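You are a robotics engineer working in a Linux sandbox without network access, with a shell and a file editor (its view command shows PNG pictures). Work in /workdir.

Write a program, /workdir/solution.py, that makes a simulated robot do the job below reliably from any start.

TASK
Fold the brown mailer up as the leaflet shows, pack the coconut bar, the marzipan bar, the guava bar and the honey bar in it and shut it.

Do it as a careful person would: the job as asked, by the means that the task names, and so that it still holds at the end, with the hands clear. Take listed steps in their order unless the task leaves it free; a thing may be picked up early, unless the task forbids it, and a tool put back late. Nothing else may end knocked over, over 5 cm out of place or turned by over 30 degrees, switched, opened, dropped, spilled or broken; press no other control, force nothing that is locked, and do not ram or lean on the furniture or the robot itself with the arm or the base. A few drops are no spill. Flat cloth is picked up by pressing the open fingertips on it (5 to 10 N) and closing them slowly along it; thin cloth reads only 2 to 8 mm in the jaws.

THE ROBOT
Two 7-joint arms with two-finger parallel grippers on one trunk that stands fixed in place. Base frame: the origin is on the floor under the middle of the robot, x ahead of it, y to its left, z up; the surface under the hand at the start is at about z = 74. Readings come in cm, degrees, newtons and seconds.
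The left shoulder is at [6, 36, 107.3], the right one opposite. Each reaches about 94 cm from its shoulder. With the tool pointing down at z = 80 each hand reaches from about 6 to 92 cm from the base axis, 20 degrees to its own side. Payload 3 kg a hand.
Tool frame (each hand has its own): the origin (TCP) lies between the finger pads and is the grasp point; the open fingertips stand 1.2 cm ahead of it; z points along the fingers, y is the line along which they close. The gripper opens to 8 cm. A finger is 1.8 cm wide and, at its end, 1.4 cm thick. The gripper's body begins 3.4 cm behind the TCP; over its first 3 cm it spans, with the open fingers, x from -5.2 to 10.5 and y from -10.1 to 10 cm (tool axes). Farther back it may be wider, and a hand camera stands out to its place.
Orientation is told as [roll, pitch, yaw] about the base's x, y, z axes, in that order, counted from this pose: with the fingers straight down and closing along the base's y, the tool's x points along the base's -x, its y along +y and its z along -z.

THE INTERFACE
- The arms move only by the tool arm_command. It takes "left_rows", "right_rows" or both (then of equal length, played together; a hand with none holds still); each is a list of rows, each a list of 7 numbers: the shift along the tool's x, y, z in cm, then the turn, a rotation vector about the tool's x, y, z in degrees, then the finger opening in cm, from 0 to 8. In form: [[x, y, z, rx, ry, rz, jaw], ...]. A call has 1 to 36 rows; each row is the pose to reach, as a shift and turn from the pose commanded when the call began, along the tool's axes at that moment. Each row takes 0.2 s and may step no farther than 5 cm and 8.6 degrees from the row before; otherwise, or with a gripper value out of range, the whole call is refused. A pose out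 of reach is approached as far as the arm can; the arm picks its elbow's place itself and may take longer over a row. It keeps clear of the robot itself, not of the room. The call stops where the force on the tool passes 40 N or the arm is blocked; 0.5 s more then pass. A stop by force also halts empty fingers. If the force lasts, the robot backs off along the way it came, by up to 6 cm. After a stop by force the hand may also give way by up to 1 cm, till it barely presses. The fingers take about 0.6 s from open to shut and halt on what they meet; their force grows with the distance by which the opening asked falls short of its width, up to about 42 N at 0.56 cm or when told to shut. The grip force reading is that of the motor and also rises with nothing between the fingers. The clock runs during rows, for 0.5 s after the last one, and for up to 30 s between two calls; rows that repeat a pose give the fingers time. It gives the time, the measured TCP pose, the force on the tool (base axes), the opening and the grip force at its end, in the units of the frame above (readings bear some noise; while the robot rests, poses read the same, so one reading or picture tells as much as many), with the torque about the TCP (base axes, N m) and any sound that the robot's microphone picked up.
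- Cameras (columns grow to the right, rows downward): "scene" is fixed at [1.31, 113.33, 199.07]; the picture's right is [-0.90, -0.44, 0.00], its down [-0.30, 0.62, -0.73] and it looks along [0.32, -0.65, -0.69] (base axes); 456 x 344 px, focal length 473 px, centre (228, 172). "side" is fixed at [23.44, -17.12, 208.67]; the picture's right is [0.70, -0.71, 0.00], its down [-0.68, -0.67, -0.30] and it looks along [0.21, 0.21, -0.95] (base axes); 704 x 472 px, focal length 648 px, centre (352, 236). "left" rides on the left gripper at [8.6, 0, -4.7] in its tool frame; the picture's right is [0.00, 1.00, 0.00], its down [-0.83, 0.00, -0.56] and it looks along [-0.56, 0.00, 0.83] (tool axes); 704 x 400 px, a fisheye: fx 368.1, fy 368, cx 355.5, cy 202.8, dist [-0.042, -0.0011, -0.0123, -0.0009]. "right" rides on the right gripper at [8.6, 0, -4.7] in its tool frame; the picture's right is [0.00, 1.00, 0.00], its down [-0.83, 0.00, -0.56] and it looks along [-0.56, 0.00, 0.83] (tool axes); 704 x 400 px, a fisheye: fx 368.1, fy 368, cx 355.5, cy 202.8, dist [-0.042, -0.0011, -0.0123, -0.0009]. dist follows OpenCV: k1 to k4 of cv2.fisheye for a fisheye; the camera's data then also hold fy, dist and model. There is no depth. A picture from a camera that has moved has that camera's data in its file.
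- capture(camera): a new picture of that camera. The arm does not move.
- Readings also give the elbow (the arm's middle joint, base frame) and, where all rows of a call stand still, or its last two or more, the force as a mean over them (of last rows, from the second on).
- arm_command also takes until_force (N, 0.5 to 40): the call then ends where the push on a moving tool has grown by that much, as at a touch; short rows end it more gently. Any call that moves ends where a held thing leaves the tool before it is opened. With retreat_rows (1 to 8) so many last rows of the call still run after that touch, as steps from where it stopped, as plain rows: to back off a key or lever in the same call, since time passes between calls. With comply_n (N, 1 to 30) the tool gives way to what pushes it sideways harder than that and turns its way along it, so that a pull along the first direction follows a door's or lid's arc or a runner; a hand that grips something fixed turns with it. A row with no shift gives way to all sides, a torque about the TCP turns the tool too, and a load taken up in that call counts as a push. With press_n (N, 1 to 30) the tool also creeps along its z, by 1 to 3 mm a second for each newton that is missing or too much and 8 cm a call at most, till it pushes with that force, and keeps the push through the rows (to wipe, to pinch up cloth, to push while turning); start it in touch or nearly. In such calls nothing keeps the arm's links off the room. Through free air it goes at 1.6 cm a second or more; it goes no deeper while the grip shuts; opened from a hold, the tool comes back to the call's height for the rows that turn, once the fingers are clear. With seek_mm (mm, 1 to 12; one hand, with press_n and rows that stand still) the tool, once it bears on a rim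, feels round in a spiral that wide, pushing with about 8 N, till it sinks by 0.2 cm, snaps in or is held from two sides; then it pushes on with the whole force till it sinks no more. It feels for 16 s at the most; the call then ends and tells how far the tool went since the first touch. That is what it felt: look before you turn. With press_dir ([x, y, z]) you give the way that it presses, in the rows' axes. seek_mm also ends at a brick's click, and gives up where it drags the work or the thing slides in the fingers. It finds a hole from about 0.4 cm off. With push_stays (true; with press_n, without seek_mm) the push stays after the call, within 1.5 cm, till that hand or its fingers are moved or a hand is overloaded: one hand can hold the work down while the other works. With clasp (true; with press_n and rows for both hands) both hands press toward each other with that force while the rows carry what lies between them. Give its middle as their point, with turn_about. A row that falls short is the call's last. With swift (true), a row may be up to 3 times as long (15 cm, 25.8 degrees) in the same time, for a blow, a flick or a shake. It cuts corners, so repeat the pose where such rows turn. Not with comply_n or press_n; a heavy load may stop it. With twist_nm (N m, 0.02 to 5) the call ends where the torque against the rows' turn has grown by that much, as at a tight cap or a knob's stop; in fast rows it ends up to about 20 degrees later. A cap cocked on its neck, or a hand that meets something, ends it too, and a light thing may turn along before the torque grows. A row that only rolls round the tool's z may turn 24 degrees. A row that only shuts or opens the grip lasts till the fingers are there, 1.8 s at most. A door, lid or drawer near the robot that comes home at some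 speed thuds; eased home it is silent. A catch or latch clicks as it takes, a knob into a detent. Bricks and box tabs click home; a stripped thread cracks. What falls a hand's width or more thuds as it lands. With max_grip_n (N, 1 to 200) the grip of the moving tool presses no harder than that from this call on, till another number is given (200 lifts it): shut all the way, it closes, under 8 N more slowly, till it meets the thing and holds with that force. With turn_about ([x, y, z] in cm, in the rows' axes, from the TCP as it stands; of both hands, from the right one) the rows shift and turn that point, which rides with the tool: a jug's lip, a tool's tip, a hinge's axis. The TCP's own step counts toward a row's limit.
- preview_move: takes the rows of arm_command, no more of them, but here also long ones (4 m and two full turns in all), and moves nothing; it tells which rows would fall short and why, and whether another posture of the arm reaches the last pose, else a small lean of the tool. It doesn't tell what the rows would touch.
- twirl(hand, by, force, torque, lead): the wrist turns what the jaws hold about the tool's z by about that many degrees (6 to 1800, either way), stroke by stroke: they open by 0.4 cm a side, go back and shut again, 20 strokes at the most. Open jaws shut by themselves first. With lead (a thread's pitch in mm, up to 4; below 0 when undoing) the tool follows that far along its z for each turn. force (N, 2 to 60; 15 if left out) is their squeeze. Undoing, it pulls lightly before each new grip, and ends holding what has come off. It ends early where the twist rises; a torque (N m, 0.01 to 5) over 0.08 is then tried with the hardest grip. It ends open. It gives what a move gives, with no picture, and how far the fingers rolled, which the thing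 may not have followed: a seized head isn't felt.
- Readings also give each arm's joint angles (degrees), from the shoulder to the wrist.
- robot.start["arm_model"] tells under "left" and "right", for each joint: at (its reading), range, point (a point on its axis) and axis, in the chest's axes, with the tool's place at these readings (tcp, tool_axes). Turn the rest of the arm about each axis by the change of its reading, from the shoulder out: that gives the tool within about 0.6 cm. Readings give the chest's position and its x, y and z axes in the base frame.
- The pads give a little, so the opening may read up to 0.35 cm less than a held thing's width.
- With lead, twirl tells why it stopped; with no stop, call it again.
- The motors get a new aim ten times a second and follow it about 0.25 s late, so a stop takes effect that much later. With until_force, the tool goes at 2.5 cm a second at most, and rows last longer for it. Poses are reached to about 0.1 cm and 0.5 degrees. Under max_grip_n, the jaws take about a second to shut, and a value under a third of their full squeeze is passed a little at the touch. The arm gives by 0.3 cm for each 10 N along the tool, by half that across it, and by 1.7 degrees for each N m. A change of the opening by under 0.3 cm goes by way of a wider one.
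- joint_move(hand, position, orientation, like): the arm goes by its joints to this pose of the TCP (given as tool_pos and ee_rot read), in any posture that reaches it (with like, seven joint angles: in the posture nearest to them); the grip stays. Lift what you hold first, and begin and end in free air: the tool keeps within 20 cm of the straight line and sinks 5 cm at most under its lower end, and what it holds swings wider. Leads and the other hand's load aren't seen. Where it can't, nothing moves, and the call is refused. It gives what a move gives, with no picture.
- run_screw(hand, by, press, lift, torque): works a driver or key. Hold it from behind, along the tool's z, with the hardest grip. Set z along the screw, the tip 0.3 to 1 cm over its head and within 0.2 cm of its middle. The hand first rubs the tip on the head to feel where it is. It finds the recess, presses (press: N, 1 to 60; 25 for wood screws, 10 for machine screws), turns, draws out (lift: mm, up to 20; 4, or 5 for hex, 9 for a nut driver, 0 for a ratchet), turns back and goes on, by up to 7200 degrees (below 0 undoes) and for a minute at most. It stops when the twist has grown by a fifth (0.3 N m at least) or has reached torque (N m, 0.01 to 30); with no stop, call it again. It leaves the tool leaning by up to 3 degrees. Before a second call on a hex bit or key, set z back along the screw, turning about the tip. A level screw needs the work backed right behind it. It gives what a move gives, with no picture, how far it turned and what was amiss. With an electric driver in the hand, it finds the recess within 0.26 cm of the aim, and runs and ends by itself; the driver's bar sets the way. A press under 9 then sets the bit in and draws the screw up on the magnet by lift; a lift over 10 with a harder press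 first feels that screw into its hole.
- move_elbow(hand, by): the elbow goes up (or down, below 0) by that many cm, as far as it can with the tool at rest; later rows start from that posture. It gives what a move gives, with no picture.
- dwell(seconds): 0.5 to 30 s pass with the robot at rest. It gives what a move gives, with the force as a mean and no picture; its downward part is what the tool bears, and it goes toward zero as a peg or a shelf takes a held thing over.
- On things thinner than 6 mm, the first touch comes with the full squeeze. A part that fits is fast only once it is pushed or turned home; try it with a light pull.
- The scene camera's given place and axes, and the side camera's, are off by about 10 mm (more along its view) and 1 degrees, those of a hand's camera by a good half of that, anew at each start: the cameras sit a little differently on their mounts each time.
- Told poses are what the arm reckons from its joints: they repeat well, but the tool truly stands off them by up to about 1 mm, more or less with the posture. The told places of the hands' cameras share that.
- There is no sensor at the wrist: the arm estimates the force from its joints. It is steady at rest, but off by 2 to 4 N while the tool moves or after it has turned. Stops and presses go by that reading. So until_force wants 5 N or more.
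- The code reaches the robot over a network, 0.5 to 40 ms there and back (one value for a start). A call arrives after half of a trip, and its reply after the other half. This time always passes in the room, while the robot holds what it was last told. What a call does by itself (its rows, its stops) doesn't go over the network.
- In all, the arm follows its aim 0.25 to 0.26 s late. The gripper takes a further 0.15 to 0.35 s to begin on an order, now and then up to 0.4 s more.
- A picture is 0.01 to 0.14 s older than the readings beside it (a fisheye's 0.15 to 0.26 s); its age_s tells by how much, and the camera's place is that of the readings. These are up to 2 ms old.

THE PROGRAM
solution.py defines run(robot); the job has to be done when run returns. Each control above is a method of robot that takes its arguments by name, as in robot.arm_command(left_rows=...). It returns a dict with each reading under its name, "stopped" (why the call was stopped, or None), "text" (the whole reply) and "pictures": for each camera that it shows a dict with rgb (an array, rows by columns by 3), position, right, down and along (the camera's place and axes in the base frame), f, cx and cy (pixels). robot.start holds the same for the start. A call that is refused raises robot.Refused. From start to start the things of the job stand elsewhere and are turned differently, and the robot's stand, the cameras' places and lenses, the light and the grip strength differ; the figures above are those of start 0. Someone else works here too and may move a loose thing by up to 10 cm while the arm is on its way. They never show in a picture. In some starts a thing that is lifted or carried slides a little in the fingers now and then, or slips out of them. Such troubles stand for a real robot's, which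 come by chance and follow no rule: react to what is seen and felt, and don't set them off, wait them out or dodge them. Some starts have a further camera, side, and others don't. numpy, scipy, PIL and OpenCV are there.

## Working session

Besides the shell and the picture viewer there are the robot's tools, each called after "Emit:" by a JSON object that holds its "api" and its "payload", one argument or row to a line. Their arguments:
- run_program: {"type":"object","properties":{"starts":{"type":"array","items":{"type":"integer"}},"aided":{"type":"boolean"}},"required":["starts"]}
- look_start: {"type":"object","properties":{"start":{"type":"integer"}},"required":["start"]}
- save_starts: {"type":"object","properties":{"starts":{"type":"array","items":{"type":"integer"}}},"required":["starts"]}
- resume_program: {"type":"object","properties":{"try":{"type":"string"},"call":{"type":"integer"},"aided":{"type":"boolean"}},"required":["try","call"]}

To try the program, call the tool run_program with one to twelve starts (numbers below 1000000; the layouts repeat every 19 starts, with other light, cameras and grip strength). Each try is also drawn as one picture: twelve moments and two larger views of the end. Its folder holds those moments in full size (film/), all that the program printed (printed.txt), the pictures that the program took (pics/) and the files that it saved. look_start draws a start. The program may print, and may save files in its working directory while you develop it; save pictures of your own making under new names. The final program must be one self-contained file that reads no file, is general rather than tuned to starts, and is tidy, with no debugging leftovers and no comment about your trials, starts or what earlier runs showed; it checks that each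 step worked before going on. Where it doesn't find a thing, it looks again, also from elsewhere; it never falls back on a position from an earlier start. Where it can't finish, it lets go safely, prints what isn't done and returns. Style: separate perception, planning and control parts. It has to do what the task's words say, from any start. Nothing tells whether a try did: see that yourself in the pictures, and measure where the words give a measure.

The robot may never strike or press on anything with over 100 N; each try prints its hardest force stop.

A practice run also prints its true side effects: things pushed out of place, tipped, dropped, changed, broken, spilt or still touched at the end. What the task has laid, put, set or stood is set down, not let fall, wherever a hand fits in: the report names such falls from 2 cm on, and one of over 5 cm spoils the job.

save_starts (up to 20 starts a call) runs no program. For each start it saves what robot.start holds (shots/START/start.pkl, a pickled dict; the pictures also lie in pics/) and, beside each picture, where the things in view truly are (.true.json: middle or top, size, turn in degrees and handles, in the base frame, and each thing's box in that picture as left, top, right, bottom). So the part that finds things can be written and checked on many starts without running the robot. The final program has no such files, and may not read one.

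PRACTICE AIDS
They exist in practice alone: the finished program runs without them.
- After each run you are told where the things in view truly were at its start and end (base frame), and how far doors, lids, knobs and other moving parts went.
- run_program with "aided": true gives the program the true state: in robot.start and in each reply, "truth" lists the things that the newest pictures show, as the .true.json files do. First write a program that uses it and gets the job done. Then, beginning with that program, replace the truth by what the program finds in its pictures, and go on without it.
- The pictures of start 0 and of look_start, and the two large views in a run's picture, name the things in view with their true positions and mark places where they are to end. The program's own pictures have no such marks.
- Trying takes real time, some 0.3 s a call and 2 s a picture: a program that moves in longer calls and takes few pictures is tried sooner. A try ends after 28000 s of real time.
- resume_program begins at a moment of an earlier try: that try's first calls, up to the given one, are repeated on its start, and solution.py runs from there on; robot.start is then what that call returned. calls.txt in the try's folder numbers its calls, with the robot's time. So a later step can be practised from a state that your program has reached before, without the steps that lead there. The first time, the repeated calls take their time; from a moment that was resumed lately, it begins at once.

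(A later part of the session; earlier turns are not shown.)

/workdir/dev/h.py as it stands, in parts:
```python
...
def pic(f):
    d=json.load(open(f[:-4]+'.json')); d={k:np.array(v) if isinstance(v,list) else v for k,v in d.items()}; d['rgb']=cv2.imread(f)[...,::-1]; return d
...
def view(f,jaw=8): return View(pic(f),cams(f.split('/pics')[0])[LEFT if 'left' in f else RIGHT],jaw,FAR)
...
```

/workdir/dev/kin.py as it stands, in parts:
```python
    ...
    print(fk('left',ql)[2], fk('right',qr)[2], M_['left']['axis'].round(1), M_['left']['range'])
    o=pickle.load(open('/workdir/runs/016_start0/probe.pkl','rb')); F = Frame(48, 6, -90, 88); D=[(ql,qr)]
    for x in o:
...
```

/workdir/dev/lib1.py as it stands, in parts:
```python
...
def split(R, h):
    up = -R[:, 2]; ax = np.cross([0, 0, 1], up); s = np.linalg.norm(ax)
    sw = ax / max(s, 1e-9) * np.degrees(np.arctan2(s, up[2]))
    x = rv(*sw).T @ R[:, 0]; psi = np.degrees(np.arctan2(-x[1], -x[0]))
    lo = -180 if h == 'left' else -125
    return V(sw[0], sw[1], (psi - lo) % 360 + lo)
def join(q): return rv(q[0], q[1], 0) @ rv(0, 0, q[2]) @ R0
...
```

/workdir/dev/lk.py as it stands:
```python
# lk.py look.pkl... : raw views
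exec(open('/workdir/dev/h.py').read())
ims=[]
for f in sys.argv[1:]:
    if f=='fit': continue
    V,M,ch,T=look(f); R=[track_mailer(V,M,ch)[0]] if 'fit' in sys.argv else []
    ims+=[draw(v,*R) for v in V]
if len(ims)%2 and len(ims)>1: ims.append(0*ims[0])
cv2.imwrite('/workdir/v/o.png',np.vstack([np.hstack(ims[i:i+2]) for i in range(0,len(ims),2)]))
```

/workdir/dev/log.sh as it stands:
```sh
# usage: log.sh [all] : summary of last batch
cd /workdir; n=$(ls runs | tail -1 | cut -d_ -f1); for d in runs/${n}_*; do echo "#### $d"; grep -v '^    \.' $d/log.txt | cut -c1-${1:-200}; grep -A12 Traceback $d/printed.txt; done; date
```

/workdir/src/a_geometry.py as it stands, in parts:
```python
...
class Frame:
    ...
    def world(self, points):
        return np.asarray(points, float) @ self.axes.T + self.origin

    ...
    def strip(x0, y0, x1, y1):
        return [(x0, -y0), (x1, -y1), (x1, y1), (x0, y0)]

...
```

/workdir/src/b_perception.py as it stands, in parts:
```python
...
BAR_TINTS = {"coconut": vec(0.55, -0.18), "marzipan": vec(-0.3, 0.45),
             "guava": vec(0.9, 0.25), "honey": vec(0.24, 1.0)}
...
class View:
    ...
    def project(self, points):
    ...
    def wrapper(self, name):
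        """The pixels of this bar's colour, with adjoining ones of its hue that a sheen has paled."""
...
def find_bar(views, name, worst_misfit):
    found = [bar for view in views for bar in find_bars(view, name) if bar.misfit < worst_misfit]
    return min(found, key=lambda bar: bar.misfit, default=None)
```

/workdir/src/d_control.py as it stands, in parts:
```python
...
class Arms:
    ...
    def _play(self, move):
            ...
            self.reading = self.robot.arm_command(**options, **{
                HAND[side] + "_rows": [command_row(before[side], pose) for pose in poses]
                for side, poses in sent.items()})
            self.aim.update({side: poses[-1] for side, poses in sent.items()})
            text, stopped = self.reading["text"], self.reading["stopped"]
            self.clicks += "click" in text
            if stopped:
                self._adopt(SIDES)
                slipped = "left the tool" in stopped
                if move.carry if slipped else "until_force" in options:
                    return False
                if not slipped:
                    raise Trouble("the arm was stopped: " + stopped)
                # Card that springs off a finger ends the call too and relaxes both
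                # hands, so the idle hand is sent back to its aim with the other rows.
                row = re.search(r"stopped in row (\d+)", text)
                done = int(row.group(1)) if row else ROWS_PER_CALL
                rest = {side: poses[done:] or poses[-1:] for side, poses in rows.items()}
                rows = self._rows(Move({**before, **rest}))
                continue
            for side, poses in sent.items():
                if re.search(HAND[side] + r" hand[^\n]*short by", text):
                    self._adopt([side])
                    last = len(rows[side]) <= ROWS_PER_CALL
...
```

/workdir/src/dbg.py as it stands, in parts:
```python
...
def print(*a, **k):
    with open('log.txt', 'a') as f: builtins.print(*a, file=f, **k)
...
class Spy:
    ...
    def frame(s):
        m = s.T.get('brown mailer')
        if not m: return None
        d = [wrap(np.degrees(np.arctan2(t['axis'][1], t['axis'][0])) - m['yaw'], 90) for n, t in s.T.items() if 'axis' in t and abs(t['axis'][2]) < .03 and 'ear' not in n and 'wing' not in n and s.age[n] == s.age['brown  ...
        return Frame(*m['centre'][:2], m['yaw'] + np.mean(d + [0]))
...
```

Emit:
{"api": "run_program", "payload": {
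  "starts": [58,59,60,66],
  "aided": true
}}

```text
start 58: the program ran to its end; ended at 695 s after 364 calls; force stops 0; side effects: none; picture: runs/064_start58/film.png
truly, at the start (base frame, cm): brown mailer middle [59.7, -13.2, 74.1], turned -98.0 degrees; coconut bar middle [70.9, 8.3, 74.8], turned 97.0 degrees; brown mailer inside top [60.1, -13.3, 74.3], turned -98.0 degrees; marzipan bar middle [50.9, 5.7, 74.8], turned 156.0 degrees; guava bar middle [71.9, -39.1, 74.8], turned -56.0 degrees; honey bar middle [63.7, -56.6, 74.8], turned 81.0 degrees; brown mailer right inner wall middle [57.2, -30.8, 74.1], turned to 0.0 degrees (shut 90.0, open 0.0); brown mailer right wall top middle [57.6, -28.1, 74.1], turned to 0.0 degrees (shut 90.0, open 0.0); brown mailer left front ear middle [53.9, -0.6, 74.1], turned to -0.0 degrees (shut 90.0, open 0.0); brown mailer right outer wall middle [58.0, -25.4, 74.1], turned to -0.0 degrees (shut 90.0, open 0.0); brown mailer right front ear middle [50.7, -23.8, 74.1], turned to -0.0 degrees (shut 90.0, open 0.0); brown mailer front wall middle [52.2, -12.2, 74.1], turned to 0.0 degrees (shut 90.0, open 0.0); brown mailer right back ear middle [65.5, -25.8, 74.1], turned to 0.0 degrees (shut 90.0, open 0.0); brown mailer left wall top middle [61.7, 1.7, 74.1], turned to 0.0 degrees (shut 90.0, open 0.0); brown mailer left outer wall middle [61.4, -1.0, 74.1], turned to -0.0 degrees (shut 90.0, open 0.0); brown mailer left inner wall middle [62.1, 4.4, 74.1], turned to 0.0 degrees (shut 90.0, open 0.0)
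truly, at the end (base frame, cm): brown mailer middle [49.7, -0.2, 74.1], turned -93.0 degrees; coconut bar middle [49.1, 5.5, 75.1], turned 178.0 degrees; brown mailer inside top [50.1, -0.2, 74.3], turned -93.0 degrees; marzipan bar middle [49.0, 1.7, 75.1], turned 177.0 degrees; guava bar middle [48.3, -5.7, 75.1], turned 177.0 degrees; honey bar middle [48.5, -1.9, 75.1], turned -4.0 degrees; brown mailer right wall top middle [49.2, -9.7, 79.1], turned to 90.0 degrees (shut 90.0, open 0.0); brown mailer left wall top middle [50.1, 9.3, 79.1], turned to 89.5 degrees (shut 90.0, open 0.0); brown mailer left front ear middle [46.9, 9.5, 76.7], turned to 89.4 degrees (shut 90.0, open 0.0); brown mailer right front ear middle [46.0, -9.5, 76.7], turned to 89.4 degrees (shut 90.0, open 0.0); brown mailer left outer wall middle [50.2, 9.7, 76.6], turned to 89.4 degrees (shut 90.0, open 0.0); brown mailer right outer wall middle [49.1, -10.0, 76.6], turned to 89.4 degrees (shut 90.0, open 0.0); brown mailer right lid wing middle [49.2, -8.8, 77.1], turned to 93.1 degrees (shut 90.0, open 0.0); brown mailer left lid wing middle [50.1, 8.2, 77.1], turned to 100.5 degrees (shut 90.0, open 0.0); brown mailer left inner wall middle [50.1, 8.9, 76.7], turned to 89.6 degrees (shut 90.0, open 0.0); brown mailer right inner wall middle [49.2, -9.3, 76.7], turned to 89.2 degrees (shut 90.0, open 0.0)
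truly, parts that move: brown mailer right inner wall turns from 90 (shut) to 0 (open) degrees: 0 at the start, 0 to 100.3 on the way, 89.2 at the end; brown mailer right wall top turns from 90 (shut) to 0 (open) degrees: 0 at the start, 0 to 99.4 on the way, 90 at the end; brown mailer left front ear turns from 90 (shut) to 0 (open) degrees: -0 at the start, -0 to 161.5 on the way, 89.4 at the end; brown mailer right outer wall turns from 90 (shut) to 0 (open) degrees: -0 at the start, -0 to 90.5 on the way, 89.4 at the end; brown mailer right front ear turns from 90 (shut) to 0 (open) degrees: -0 at the start, -0 to 164.8 on the way, 89.4 at the end; brown mailer front wall turns from 90 (shut) to 0 (open) degrees: 0 at the start, 0 to 101.6 on the way, 83.6 at the end; brown mailer right back ear turns from 90 (shut) to 0 (open) degrees: 0 at the start, -1.4 to 155.2 on the way, 89.4 at the end; brown mailer left wall top turns from 90 (shut) to 0 (open) degrees: 0 at the start, -0.5 to 96.5 on the way, 89.5 at the end

start 59: the program ran to its end; ended at 749 s after 393 calls; force stops 2, the hardest at 40 N; side effects: none; picture: runs/064_start59/film.png
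truly, at the start (base frame, cm): brown mailer middle [41.3, -8.8, 74.1], turned 48.0 degrees; coconut bar middle [45.4, 18.2, 74.8], turned -131.0 degrees; brown mailer inside top [41.0, -8.5, 74.3], turned 48.0 degrees; marzipan bar middle [42.6, 32.0, 74.8], turned -54.0 degrees; guava bar middle [33.6, -31.0, 74.8], turned 166.0 degrees; honey bar middle [44.3, -29.1, 74.8], turned -20.0 degrees; brown mailer left front ear middle [38.9, -22.5, 74.1], turned to -0.0 degrees (shut 90.0, open 0.0); brown mailer front wall middle [46.9, -13.9, 74.1], turned to 0.0 degrees (shut 90.0, open 0.0); brown mailer left outer wall middle [33.0, -17.9, 74.1], turned to -0.0 degrees (shut 90.0, open 0.0); brown mailer left wall top middle [31.1, -19.9, 74.1], turned to 0.0 degrees (shut 90.0, open 0.0); brown mailer left inner wall middle [29.3, -21.9, 74.1], turned to 0.0 degrees (shut 90.0, open 0.0); brown mailer right front ear middle [54.7, -5.2, 74.1], turned to -0.0 degrees (shut 90.0, open 0.0); brown mailer left back ear middle [27.9, -12.4, 74.1], turned to 0.0 degrees (shut 90.0, open 0.0); brown mailer back wall middle [35.7, -3.7, 74.1], turned to -0.0 degrees (shut 90.0, open 0.0); brown mailer right inner wall middle [53.3, 4.3, 74.1], turned to 0.0 degrees (shut 90.0, open 0.0); brown mailer right outer wall middle [49.6, 0.3, 74.1], turned to -0.0 degrees (shut 90.0, open 0.0)
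truly, at the end (base frame, cm): brown mailer middle [43.6, 0.1, 74.1], turned -91.0 degrees; coconut bar middle [42.5, 5.9, 75.1], turned -1.0 degrees; brown mailer inside top [44.0, 0.1, 74.3], turned -91.0 degrees; marzipan bar middle [42.6, 2.0, 75.1], turned -1.0 degrees; guava bar middle [42.2, -5.4, 75.1], turned 180.0 degrees; honey bar middle [42.2, -1.7, 75.1], turned 0.0 degrees; brown mailer right wall top middle [43.4, -9.4, 79.1], turned to 87.6 degrees (shut 90.0, open 0.0); brown mailer left wall top middle [43.7, 9.7, 79.1], turned to 87.4 degrees (shut 90.0, open 0.0); brown mailer right front ear middle [40.2, -9.3, 76.7], turned to 89.8 degrees (shut 90.0, open 0.0); brown mailer left front ear middle [40.5, 9.7, 76.7], turned to 89.7 degrees (shut 90.0, open 0.0); brown mailer right outer wall middle [43.4, -9.7, 76.6], turned to 89.4 degrees (shut 90.0, open 0.0); brown mailer right lid wing middle [43.4, -8.4, 77.1], turned to 93.6 degrees (shut 90.0, open 0.0); brown mailer left outer wall middle [43.7, 10.0, 76.6], turned to 89.4 degrees (shut 90.0, open 0.0); brown mailer right inner wall middle [43.4, -9.0, 76.7], turned to 91.6 degrees (shut 90.0, open 0.0); brown mailer left lid wing middle [43.7, 8.7, 77.1], turned to 94.0 degrees (shut 90.0, open 0.0); brown mailer left inner wall middle [43.7, 9.3, 76.7], turned to 91.8 degrees (shut 90.0, open 0.0)
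truly, parts that move: brown mailer left front ear turns from 90 (shut) to 0 (open) degrees: -0 at the start, -0 to 164.4 on the way, 89.7 at the end; brown mailer front wall turns from 90 (shut) to 0 (open) degrees: 0 at the start, 0 to 101.1 on the way, 83 at the end; brown mailer left outer wall turns from 90 (shut) to 0 (open) degrees: -0 at the start, -0 to 90.4 on the way, 89.4 at the end; brown mailer left wall top turns from 90 (shut) to 0 (open) degrees: 0 at the start, -0.5 to 96.6 on the way, 87.4 at the end; brown mailer left inner wall turns from 90 (shut) to 0 (open) degrees: 0 at the start, 0 to 110.4 on the way, 91.8 at the end; brown mailer right front ear turns from 90 (shut) to 0 (open) degrees: -0 at the start, -0 to 165.7 on the way, 89.8 at the end; brown mailer left back ear turns from 90 (shut) to 0 (open) degrees: 0 at the start, -2.3 to 154.9 on the way, 89.4 at the end; brown mailer back wall turns from 90 (shut) to 0 (open) degrees: -0 at the start, -0.1 to 91.6 on the way, 91.5 at the end

start 60: the program ran to its end; ended at 654 s after 347 calls; force stops 0; side effects: none; picture: runs/064_start60/film.png
truly, at the start (base frame, cm): brown mailer middle [57.6, -8.7, 74.1], turned -105.0 degrees; coconut bar middle [52.0, 15.3, 74.8], turned -114.0 degrees; brown mailer inside top [58.0, -8.8, 74.3], turned -105.0 degrees; marzipan bar middle [60.6, 18.6, 74.8], turned -159.0 degrees; guava bar middle [61.3, -35.2, 74.8], turned -36.0 degrees; honey bar middle [74.5, -35.2, 74.8], turned 25.0 degrees; brown mailer left inner wall middle [62.3, 8.5, 74.1], turned to 0.0 degrees (shut 90.0, open 0.0); brown mailer right inner wall middle [52.8, -25.8, 74.1], turned to 0.0 degrees (shut 90.0, open 0.0); brown mailer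 left wall top middle [61.6, 5.9, 74.1], turned to 0.0 degrees (shut 90.0, open 0.0); brown mailer left front ear middle [53.5, 4.6, 74.1], turned to -0.0 degrees (shut 90.0, open 0.0); brown mailer right wall top middle [53.6, -23.2, 74.1], turned to 0.0 degrees (shut 90.0, open 0.0); brown mailer right front ear middle [47.3, -18.0, 74.1], turned to -0.0 degrees (shut 90.0, open 0.0); brown mailer left outer wall middle [60.9, 3.2, 74.1], turned to -0.0 degrees (shut 90.0, open 0.0); brown mailer right outer wall middle [54.3, -20.5, 74.1], turned to -0.0 degrees (shut 90.0, open 0.0); brown mailer left back ear middle [67.9, 0.6, 74.1], turned to 0.0 degrees (shut 90.0, open 0.0); brown mailer right back ear middle [61.7, -21.9, 74.1], turned to 0.0 degrees (shut 90.0, open 0.0)
truly, at the end (base frame, cm): brown mailer middle [54.9, 0.4, 74.1], turned -89.0 degrees; coconut bar middle [54.1, 6.0, 75.1], turned 0.0 degrees; brown mailer inside top [55.3, 0.4, 74.3], turned -89.0 degrees; marzipan bar middle [54.0, 2.2, 75.1], turned -179.0 degrees; guava bar middle [53.9, -5.3, 75.1], turned 0.0 degrees; honey bar middle [53.9, -1.5, 75.1], turned 1.0 degrees; brown mailer left wall top middle [54.7, 10.0, 79.1], turned to 87.8 degrees (shut 90.0, open 0.0); brown mailer right wall top middle [55.0, -9.1, 79.1], turned to 90.1 degrees (shut 90.0, open 0.0); brown mailer left front ear middle [51.5, 9.9, 76.7], turned to 89.4 degrees (shut 90.0, open 0.0); brown mailer right front ear middle [51.8, -9.1, 76.7], turned to 89.4 degrees (shut 90.0, open 0.0); brown mailer left outer wall middle [54.7, 10.3, 76.6], turned to 89.4 degrees (shut 90.0, open 0.0); brown mailer right outer wall middle [55.0, -9.4, 76.6], turned to 89.4 degrees (shut 90.0, open 0.0); brown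 mailer right lid wing middle [55.0, -8.2, 77.1], turned to 92.0 degrees (shut 90.0, open 0.0); brown mailer left lid wing middle [54.7, 9.0, 77.1], turned to 93.1 degrees (shut 90.0, open 0.0); brown mailer left inner wall middle [54.7, 9.6, 76.7], turned to 91.4 degrees (shut 90.0, open 0.0); brown mailer right inner wall middle [55.0, -8.7, 76.7], turned to 89.1 degrees (shut 90.0, open 0.0)
truly, parts that move: brown mailer left inner wall turns from 90 (shut) to 0 (open) degrees: 0 at the start, 0 to 108.5 on the way, 91.4 at the end; brown mailer right inner wall turns from 90 (shut) to 0 (open) degrees: 0 at the start, 0 to 105.9 on the way, 89.1 at the end; brown mailer left wall top turns from 90 (shut) to 0 (open) degrees: 0 at the start, -0.4 to 96.4 on the way, 87.8 at the end; brown mailer left front ear turns from 90 (shut) to 0 (open) degrees: -0 at the start, -1.4 to 165 on the way, 89.4 at the end; brown mailer right wall top turns from 90 (shut) to 0 (open) degrees: 0 at the start, 0 to 96.1 on the way, 90.1 at the end; brown mailer right front ear turns from 90 (shut) to 0 (open) degrees: -0 at the start, -0 to 165.5 on the way, 89.4 at the end; brown mailer left outer wall turns from 90 (shut) to 0 (open) degrees: -0 at the start, -0 to 90.2 on the way, 89.4 at the end; brown mailer right outer wall turns from 90 (shut) to 0 (open) degrees: -0 at the start, -0 to 90.5 on the way, 89.4 at the end

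start 66: the program ran to its end; ended at 594 s after 321 calls; force stops 1, the hardest at 40 N; side effects: none; picture: runs/064_start66/film.png
truly, at the start (base frame, cm): brown mailer middle [43.7, -5.3, 74.1], turned -124.0 degrees; coconut bar middle [40.2, 16.8, 74.8], turned -13.0 degrees; brown mailer inside top [44.0, -5.5, 74.3], turned -124.0 degrees; marzipan bar middle [69.1, 21.7, 74.8], turned 66.0 degrees; guava bar middle [36.6, -29.4, 74.8], turned -3.0 degrees; honey bar middle [67.3, -27.9, 74.8], turned -25.0 degrees; brown mailer right lid wing middle [50.3, -22.5, 74.1], turned to 0.0 degrees (shut 90.0, open 0.0); brown mailer right back ear middle [43.2, -19.1, 74.1], turned to 0.0 degrees (shut 90.0, open 0.0); brown mailer left inner wall middle [53.7, 9.4, 74.1], turned to 0.0 degrees (shut 90.0, open 0.0); brown mailer right inner wall middle [33.6, -19.9, 74.1], turned to 0.0 degrees (shut 90.0, open 0.0); brown mailer right wall top middle [35.1, -17.7, 74.1], turned to 0.0 degrees (shut 90.0, open 0.0); brown mailer right outer wall middle [36.7, -15.4, 74.1], turned to -0.0 degrees (shut 90.0, open 0.0); brown mailer left wall top middle [52.2, 7.2, 74.1], turned to 0.0 degrees (shut 90.0, open 0.0); brown mailer left front ear middle [44.2, 8.6, 74.1], turned to -0.0 degrees (shut 90.0, open 0.0); brown mailer left outer wall middle [50.6, 4.9, 74.1], turned to -0.0 degrees (shut 90.0, open 0.0); brown mailer lid middle [56.1, -13.8, 74.1], turned to -0.0 degrees (shut 90.0, open 0.0)
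truly, at the end (base frame, cm): brown mailer middle [44.6, 0.3, 74.1], turned -97.0 degrees; coconut bar middle [39.6, 33.4, 74.8], turned 0.0 degrees; brown mailer inside top [45.0, 0.2, 74.3], turned -97.0 degrees; marzipan bar middle [59.8, 33.5, 74.8], turned -180.0 degrees; guava bar middle [36.6, -29.4, 74.8], turned -3.0 degrees; honey bar middle [60.5, -32.5, 74.8], turned 1.0 degrees; brown mailer left lid wing middle [52.2, 9.9, 84.1], turned to 0.3 degrees (shut 90.0, open 0.0); brown mailer left inner wall middle [46.8, 17.8, 75.5], turned to 0.9 degrees (shut 90.0, open 0.0); brown mailer left back ear middle [49.9, 10.9, 76.6], turned to 40.5 degrees (shut 90.0, open 0.0); brown mailer left wall top middle [46.4, 15.2, 75.0], turned to 0.8 degrees (shut 90.0, open 0.0); brown mailer left front ear middle [42.6, 10.3, 76.7], turned to 84.4 degrees (shut 90.0, open 0.0); brown mailer left outer wall middle [46.1, 12.4, 74.5], turned to 9.1 degrees (shut 90.0, open 0.0); brown mailer tuck flap middle [51.8, -0.6, 91.0], turned to 0.2 degrees (shut 90.0, open 0.0); brown mailer lid middle [50.9, -0.5, 84.0], turned to -1.5 degrees (shut 90.0, open 0.0); brown mailer back wall middle [49.9, -0.4, 76.6], turned to 83.8 degrees (shut 90.0, open 0.0); brown mailer front wall middle [39.2, 0.9, 76.6], turned to 83.7 degrees (shut 90.0, open 0.0)
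truly, parts that move: brown mailer right lid wing turns from 90 (shut) to 0 (open) degrees: 0 at the start, 0 to 1 on the way, 0.5 at the end; brown mailer right back ear turns from 90 (shut) to 0 (open) degrees: 0 at the start, -1.4 to 155.8 on the way, 89.4 at the end; brown mailer left inner wall turns from 90 (shut) to 0 (open) degrees: 0 at the start, 0 to 9.1 on the way, 0.9 at the end; brown mailer right inner wall turns from 90 (shut) to 0 (open) degrees: 0 at the start, 0 to 103.1 on the way, 88.5 at the end; brown mailer right wall top turns from 90 (shut) to 0 (open) degrees: 0 at the start, 0 to 98.4 on the way, 90.6 at the end; brown mailer right outer wall turns from 90 (shut) to 0 (open) degrees: -0 at the start, -0 to 90.6 on the way, 89.5 at the end; brown mailer left wall top turns from 90 (shut) to 0 (open) degrees: 0 at the start, -0.5 to 10.2 on the way, 0.8 at the end; brown mailer left front ear turns from 90 (shut) to 0 (open) degrees: -0 at the start, -0 to 164.7 on the way, 84.4 at the end
```

```bash
cd /workdir && cat > dev/sum.py <<'EOF'
# sum.py [batch]: compact summary
import glob,re,sys,os
n=sys.argv[1] if len(sys.argv)>1 else sorted(os.listdir('/workdir/runs'))[-1].split('_')[0]
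for d in sorted(glob.glob(f'/workdir/runs/{n}_*')):
    st=int(d.split('start')[1]); L=open(d+'/log.txt').read().split('\n'); step=-1; out=[]; qs=[]; t=''
    for l in L:
        m=re.match(r'== (\d+|end).* t.([\d.]+)',l)
        if m: step,t=m.groups(); continue
        if l.startswith('    .') or 'click' in l and '!!' in l or not l.strip(): continue
        if l.startswith('  look'):
            q=float(re.search(r'q=([\d.]+)',l).group(1)); qs.append(q); e=re.search(r'err \[(.*?)\]',l)
            if q>.68 and not (e and max(abs(float(x))/k for x,k in zip(e.group(1).split(','),(.35,.35,1.5)))>1): continue
        if l.startswith('  bars') and step!='14': continue
        if 'left the tool' in l and step in('9','10'): continue
        if l.startswith('  table'): tb=l; continue
        l=l.replace('stopped in row','row').replace('the force on the tool passed its limit','LIMIT').replace(' hand)',')').replace('the held thing left the tool','SLIP')
        out.append(f'{step}:{l.strip()[:170]}')
    print('####',d[14:],'L',st%19,'reached',step,'t',t); print('\n'.join(out))
    p=open(d+'/printed.txt').read()
    if 'Traceback' in p: print(p[-600:])
os.system('date')
EOF
python3 dev/sum.py
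```

```text
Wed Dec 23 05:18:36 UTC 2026
#### 064_start58 L 1 reached end t 695.3
13:!! 262 ['row 17 (right): SLIP']
13:The guava bar slipped from the fingers.
13:Could not pack the guava bar: the bar is not in the box
14:bars c[-5.7,-0.7,1.1,0.8] m[-1.9,-0.7,1.1,-0.2] g[5.4,-0.9,1.1,-0.2] h[1.7,-0.9,1.1,-1.2] seen [1.2,-0.7,1.6]
end:folds ri=89 rt=90 lfe=89 ro=89 rfe=89 F=84 rbe=89 lt=90 lo=89 li=90 B=91 rw=93 lbe=89 lw=100 L=91 T=88
#### 064_start59 L 2 reached end t 749.3
2:!! 30 ['row 5 (right): the force on the tool changed by as much as was asked']
2:!! 41 ['row 13 (left): LIMIT at 40 N']
2:!! 51 ['row 29 (left): the force on the tool changed by as much as was asked']
2:!! 61 ['row 14 (left): the force on the tool changed by as much as was asked']
14:bars c[-5.7,-0.9,1.1,0.6] m[-1.9,-0.8,1.1,0.6] g[5.4,-0.9,1.1,0.6] h[1.7,-1.1,1.1,0.6] seen [1.2,-0.7,0.9]
18:!! 368 ['row 8 (left): LIMIT at 40 N']
18:Could not shut the lid: the arm was stopped: row 8 (left): LIMIT at 40 N (the readings are from after the stop); the commanded pose is now the measured one
18:look 373 q=0.68 1s moved [0.1,-0.6,0.4] err [-0.1,-0.0,-0.1] F=84(83) L=-2(90) T=35(88)
end:folds lfe=90 F=83 lo=89 lt=87 li=92 rfe=90 lbe=89 B=92 ri=92 ro=89 rw=94 rbe=89 rt=88 L=91 T=88 lw=94
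#### 064_start60 L 3 reached end t 654.3
11:Could not pack the coconut bar: the bar lies in the lid's way
14:bars c[-5.6,-0.6,1.1,-0.6] m[-1.8,-0.8,1.1,-0.6] g[5.5,-1.0,1.1,-0.6] h[1.8,-0.9,1.1,0.4] seen [1.4,-0.6,1.7]
end:folds li=91 ri=89 lt=88 lfe=89 rt=90 rfe=89 lo=89 ro=89 lbe=89 rbe=89 F=84 B=91 rw=92 lw=93 L=91 T=88
#### 064_start66 L 9 reached 9 t 327
2:!! 53 ['row 18 (left): LIMIT at 40 N']
2:!! 76 ['row 16 (left): the force on the tool changed by as much as was asked']
9:Could not lock the right wall: the fold did not stay
9:look 215 q=0.66 1s moved [0.2,-0.3,0.5] err [0.1,-0.1,0.0] F=87(88) B=83(84) lfe=85(91) lbe=85(67) ro=55(89)
9:Could not lock the right wall: the tab did not click home
9:Could not lock the right wall: the tab did not click home
9:Could not lock the right wall: the tab did not click home
9:GAVE UP
9:folds rbe=89 ri=88 rt=91 ro=90 lfe=84 lo=9 B=84 lbe=40 F=84 rfe=89
```

```bash
cd /workdir && sed -n '/== 18/,$p' runs/064_start59/log.txt | cut -c1-150 | head -16; sed -n '/== 9/,$p' runs/064_start66/log.txt | grep -n "look\|Could" | head -3;  sed -n '/== 11/,/== 12/p' runs/064_start60/log.txt | cut -c1-150 | tail -16; ls runs/064_start66/look* | tail -6
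```

```text
== 18 shut the lid call 353 t=656
    .354/0 l[0,-1,-1]j7.96 r[-4,4,1]j3.55 [-0.0,-0.0,-0.4]  
    .355/1 l[0,-2,0]j7.96 r[-4,5,0]j3.55 [-0.0,-0.0,-0.4]  
    .356/0 l[-1,-2,-1]j7.96 r[-2,3,0]j7.94 [-0.0,-0.0,-0.4]  
  look 359 q=0.98 0s moved [-0.1,-0.1,-0.3] err [-0.1,-0.1,0.1] F=85(84)
    .360/0 l[-1,-2,-1]j4.28 r[-4,6,1]j7.94 [0.1,0.1,-0.1]  
    .361/1 l[0,-1,0]j4.28 r[-4,6,1]j7.94 [0.1,0.1,-0.1]  
    .362/2 l[1,-1,2]j4.28 r[-5,6,1]j7.94 [0.2,0.6,-0.1]  B=92 L=51 T=62
    .363/3 l[-1,-1,1]j4.28 r[-5,6,2]j7.94 [0.1,0.7,-0.6]  
    .364/4 l[0,-3,2]j4.30 r[-5,8,2]j7.94 [0.1,0.7,-0.6]  T=59
    .365/5 l[0,-7,2]j4.34 r[-5,12,0]j7.94 [0.2,0.9,-0.6]  L=77 T=98
    .366/6 l[-2,5,11]j6.72 r[-5,5,1]j7.94 [0.2,-0.0,0.5] z0.7 T=96
    .367/7 l[0,3,12]j6.74 r[-4,4,1]j7.94 [0.2,-0.1,0.5] z0.7 
  !! 368 ['stopped in row 8 (left hand): the force on the tool passed its limit at 40 N']
    .368/8 l[-1,-2,8]j6.91 r[-4,4,1]j7.94 [0.2,-0.4,0.5] z1.1 L=90 T=89
Could not shut the lid: the arm was stopped: stopped in row 8 (left hand): the force on the tool passed its limit at 40 N (the readings are from after
9:  look 182 q=0.79 0s moved [0.0,-0.0,-0.4] err [-0.0,-0.1,0.2] F=87(89) B=86(86) lfe=85(94) rbe=85(79)
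28:  look 200 q=0.70 0s moved [0.3,0.0,-0.5] err [0.2,-0.1,-0.3] ro=53(90)
29:Could not lock the right wall: the fold did not stay
    .218/0 l[0,1,2]j0.00 r[0,0,2]j7.99 [0.0,0.0,-0.1]  
    .219/1 l[0,1,1]j0.00 r[1,1,1]j7.99 [0.0,0.0,-0.1]  
    .220/2 l[0,0,0]j0.00 r[1,1,1]j7.99 [0.0,0.0,-0.1]  
    .221/0 l[1,1,-1]j7.94 r[1,1,0]j7.99 [0.0,0.0,-0.1]  
Could not pack the coconut bar: the bar lies in the lid's way
    .223/0 l[1,1,-1]j7.94 r[1,1,0]j7.99 [0.0,0.0,-0.1]  
    .224/0 l[2,1,-1]j7.94 r[1,0,0]j7.99 [0.0,0.0,-0.1]  
    .225/0 l[0,0,-1]j7.94 r[1,0,2]j7.99 [0.0,0.0,-0.1]  
  look 227 q=0.97 0s moved [-0.0,-0.0,0.0] err [-0.0,-0.0,0.1] F=88(89)
    .228/0 l[0,-2,-1]j7.94 r[1,-1,1]j7.99 [0.0,0.0,-0.1]  
    .230/0 l[1,-1,-1]j0.00 r[1,0,1]j7.99 [0.0,0.0,-0.1]  
    .231/1 l[-3,0,6]j0.00 r[0,2,3]j7.99 [0.5,-0.1,-0.1]  
    .232/2 l[1,0,-1]j0.00 r[-1,0,2]j7.99 [0.5,-0.1,-0.1]  
    .233/0 l[1,-1,1]j7.99 r[-1,-1,2]j7.99 [0.5,-0.1,-0.1]  
  bars c[-5.6,-0.6,1.1,-0.6] seen [-5.4,-0.8,2.2]
== 12 pack the marzipan bar call 234 t=442
runs/064_start66/look208.pkl
runs/064_start66/look215.pkl
runs/064_start66/look249.pkl
runs/064_start66/look256.pkl
runs/064_start66/look288.pkl
runs/064_start66/look295.pkl
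```

```bash
cd /workdir && ls runs/064_start60/pics | awk -F_ '$1>215 && $1<330' | grep png | tr '\n' ' '; python3 dev/lk.py fit runs/064_start66/look200.pkl runs/064_start66/look182.pkl runs/064_start59/look373.pkl
```

```text
234_left.png 240_left.png 241_right.png 243_left.png 254_left.png 259_left.png 264_left.png 265_right.png 267_left.png 272_left.png 274_left.png 275_right.png 277_left.png 288_left.png 291_left.png 292_right.png 295_right.png 297_left.png 298_right.png 300_right.png 311_right.png 313_left.png 314_right.png 316_right.png 326_right.png 
```

View /workdir/v/o.png

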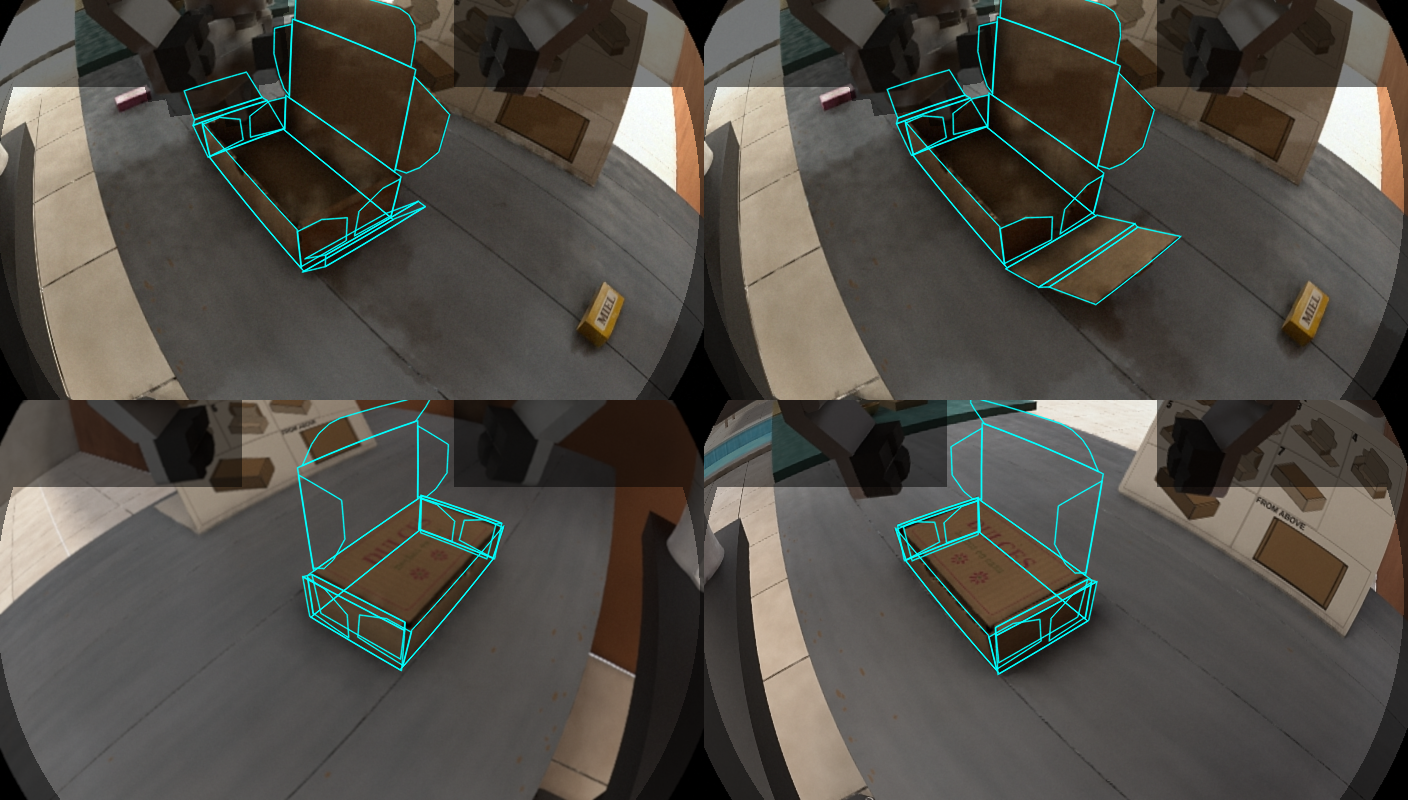

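```bash
cd /workdir && cat > dev/bv.py <<'EOF'
# bv.py pic... : bars found, zoomed on the picture's middle
exec(open('/workdir/dev/h.py').read())
ims=[]
for f in sys.argv[1:]:
    v=view(f); im=np.ascontiguousarray(v.picture['rgb'][...,::-1]); im=np.clip(im*1.4,0,255).astype(np.uint8)
    for n in BAR_TINTS:
        m=v.wrapper(n); im[m&~ndimage.binary_erosion(m)]=255
        b=find_bar([v],n,.9)
        if b:
            print(f[-13:],n,b.frame.xy,round(b.frame.yaw),b.size,round(b.misfit,2))
            cv2.polylines(im,[(v.project(b.frame.world(b.size*[[-.5,-.5,1],[.5,-.5,1],[.5,.5,1],[-.5,.5,1]]))*8).astype(np.int32)],True,(255,255,0),1,cv2.LINE_AA,3)
    ims.append(im[::-1,::-1])
if len(ims)%2 and len(ims)>1: ims.append(0*ims[0])
cv2.imwrite('/workdir/v/o.png',np.vstack([np.hstack(ims[i:i+2]) for i in range(0,len(ims),2)]))
EOF
python3 dev/bv.py runs/064_start60/pics/{254_left,326_right}.png
```

```text
/254_left.png coconut [53.5   6.98] -5 [6.  3.2 1.7] 0.21
/254_left.png marzipan [60.31 33.46] 1 [6.  3.2 1.7] 0.09
/254_left.png honey [56.66  9.89] 175 [6.  1.7 3.2] 0.37
326_right.png coconut [53.8   6.66] 179 [6.  3.2 1.7] 0.24
326_right.png marzipan [53.65  2.75] 179 [6.  3.2 1.7] 0.19
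326_right.png guava [53.15 -4.92] -2 [6.  3.2 1.7] 0.18
326_right.png honey [53.58 -0.87] -3 [6.  3.2 1.7] 0.17
```

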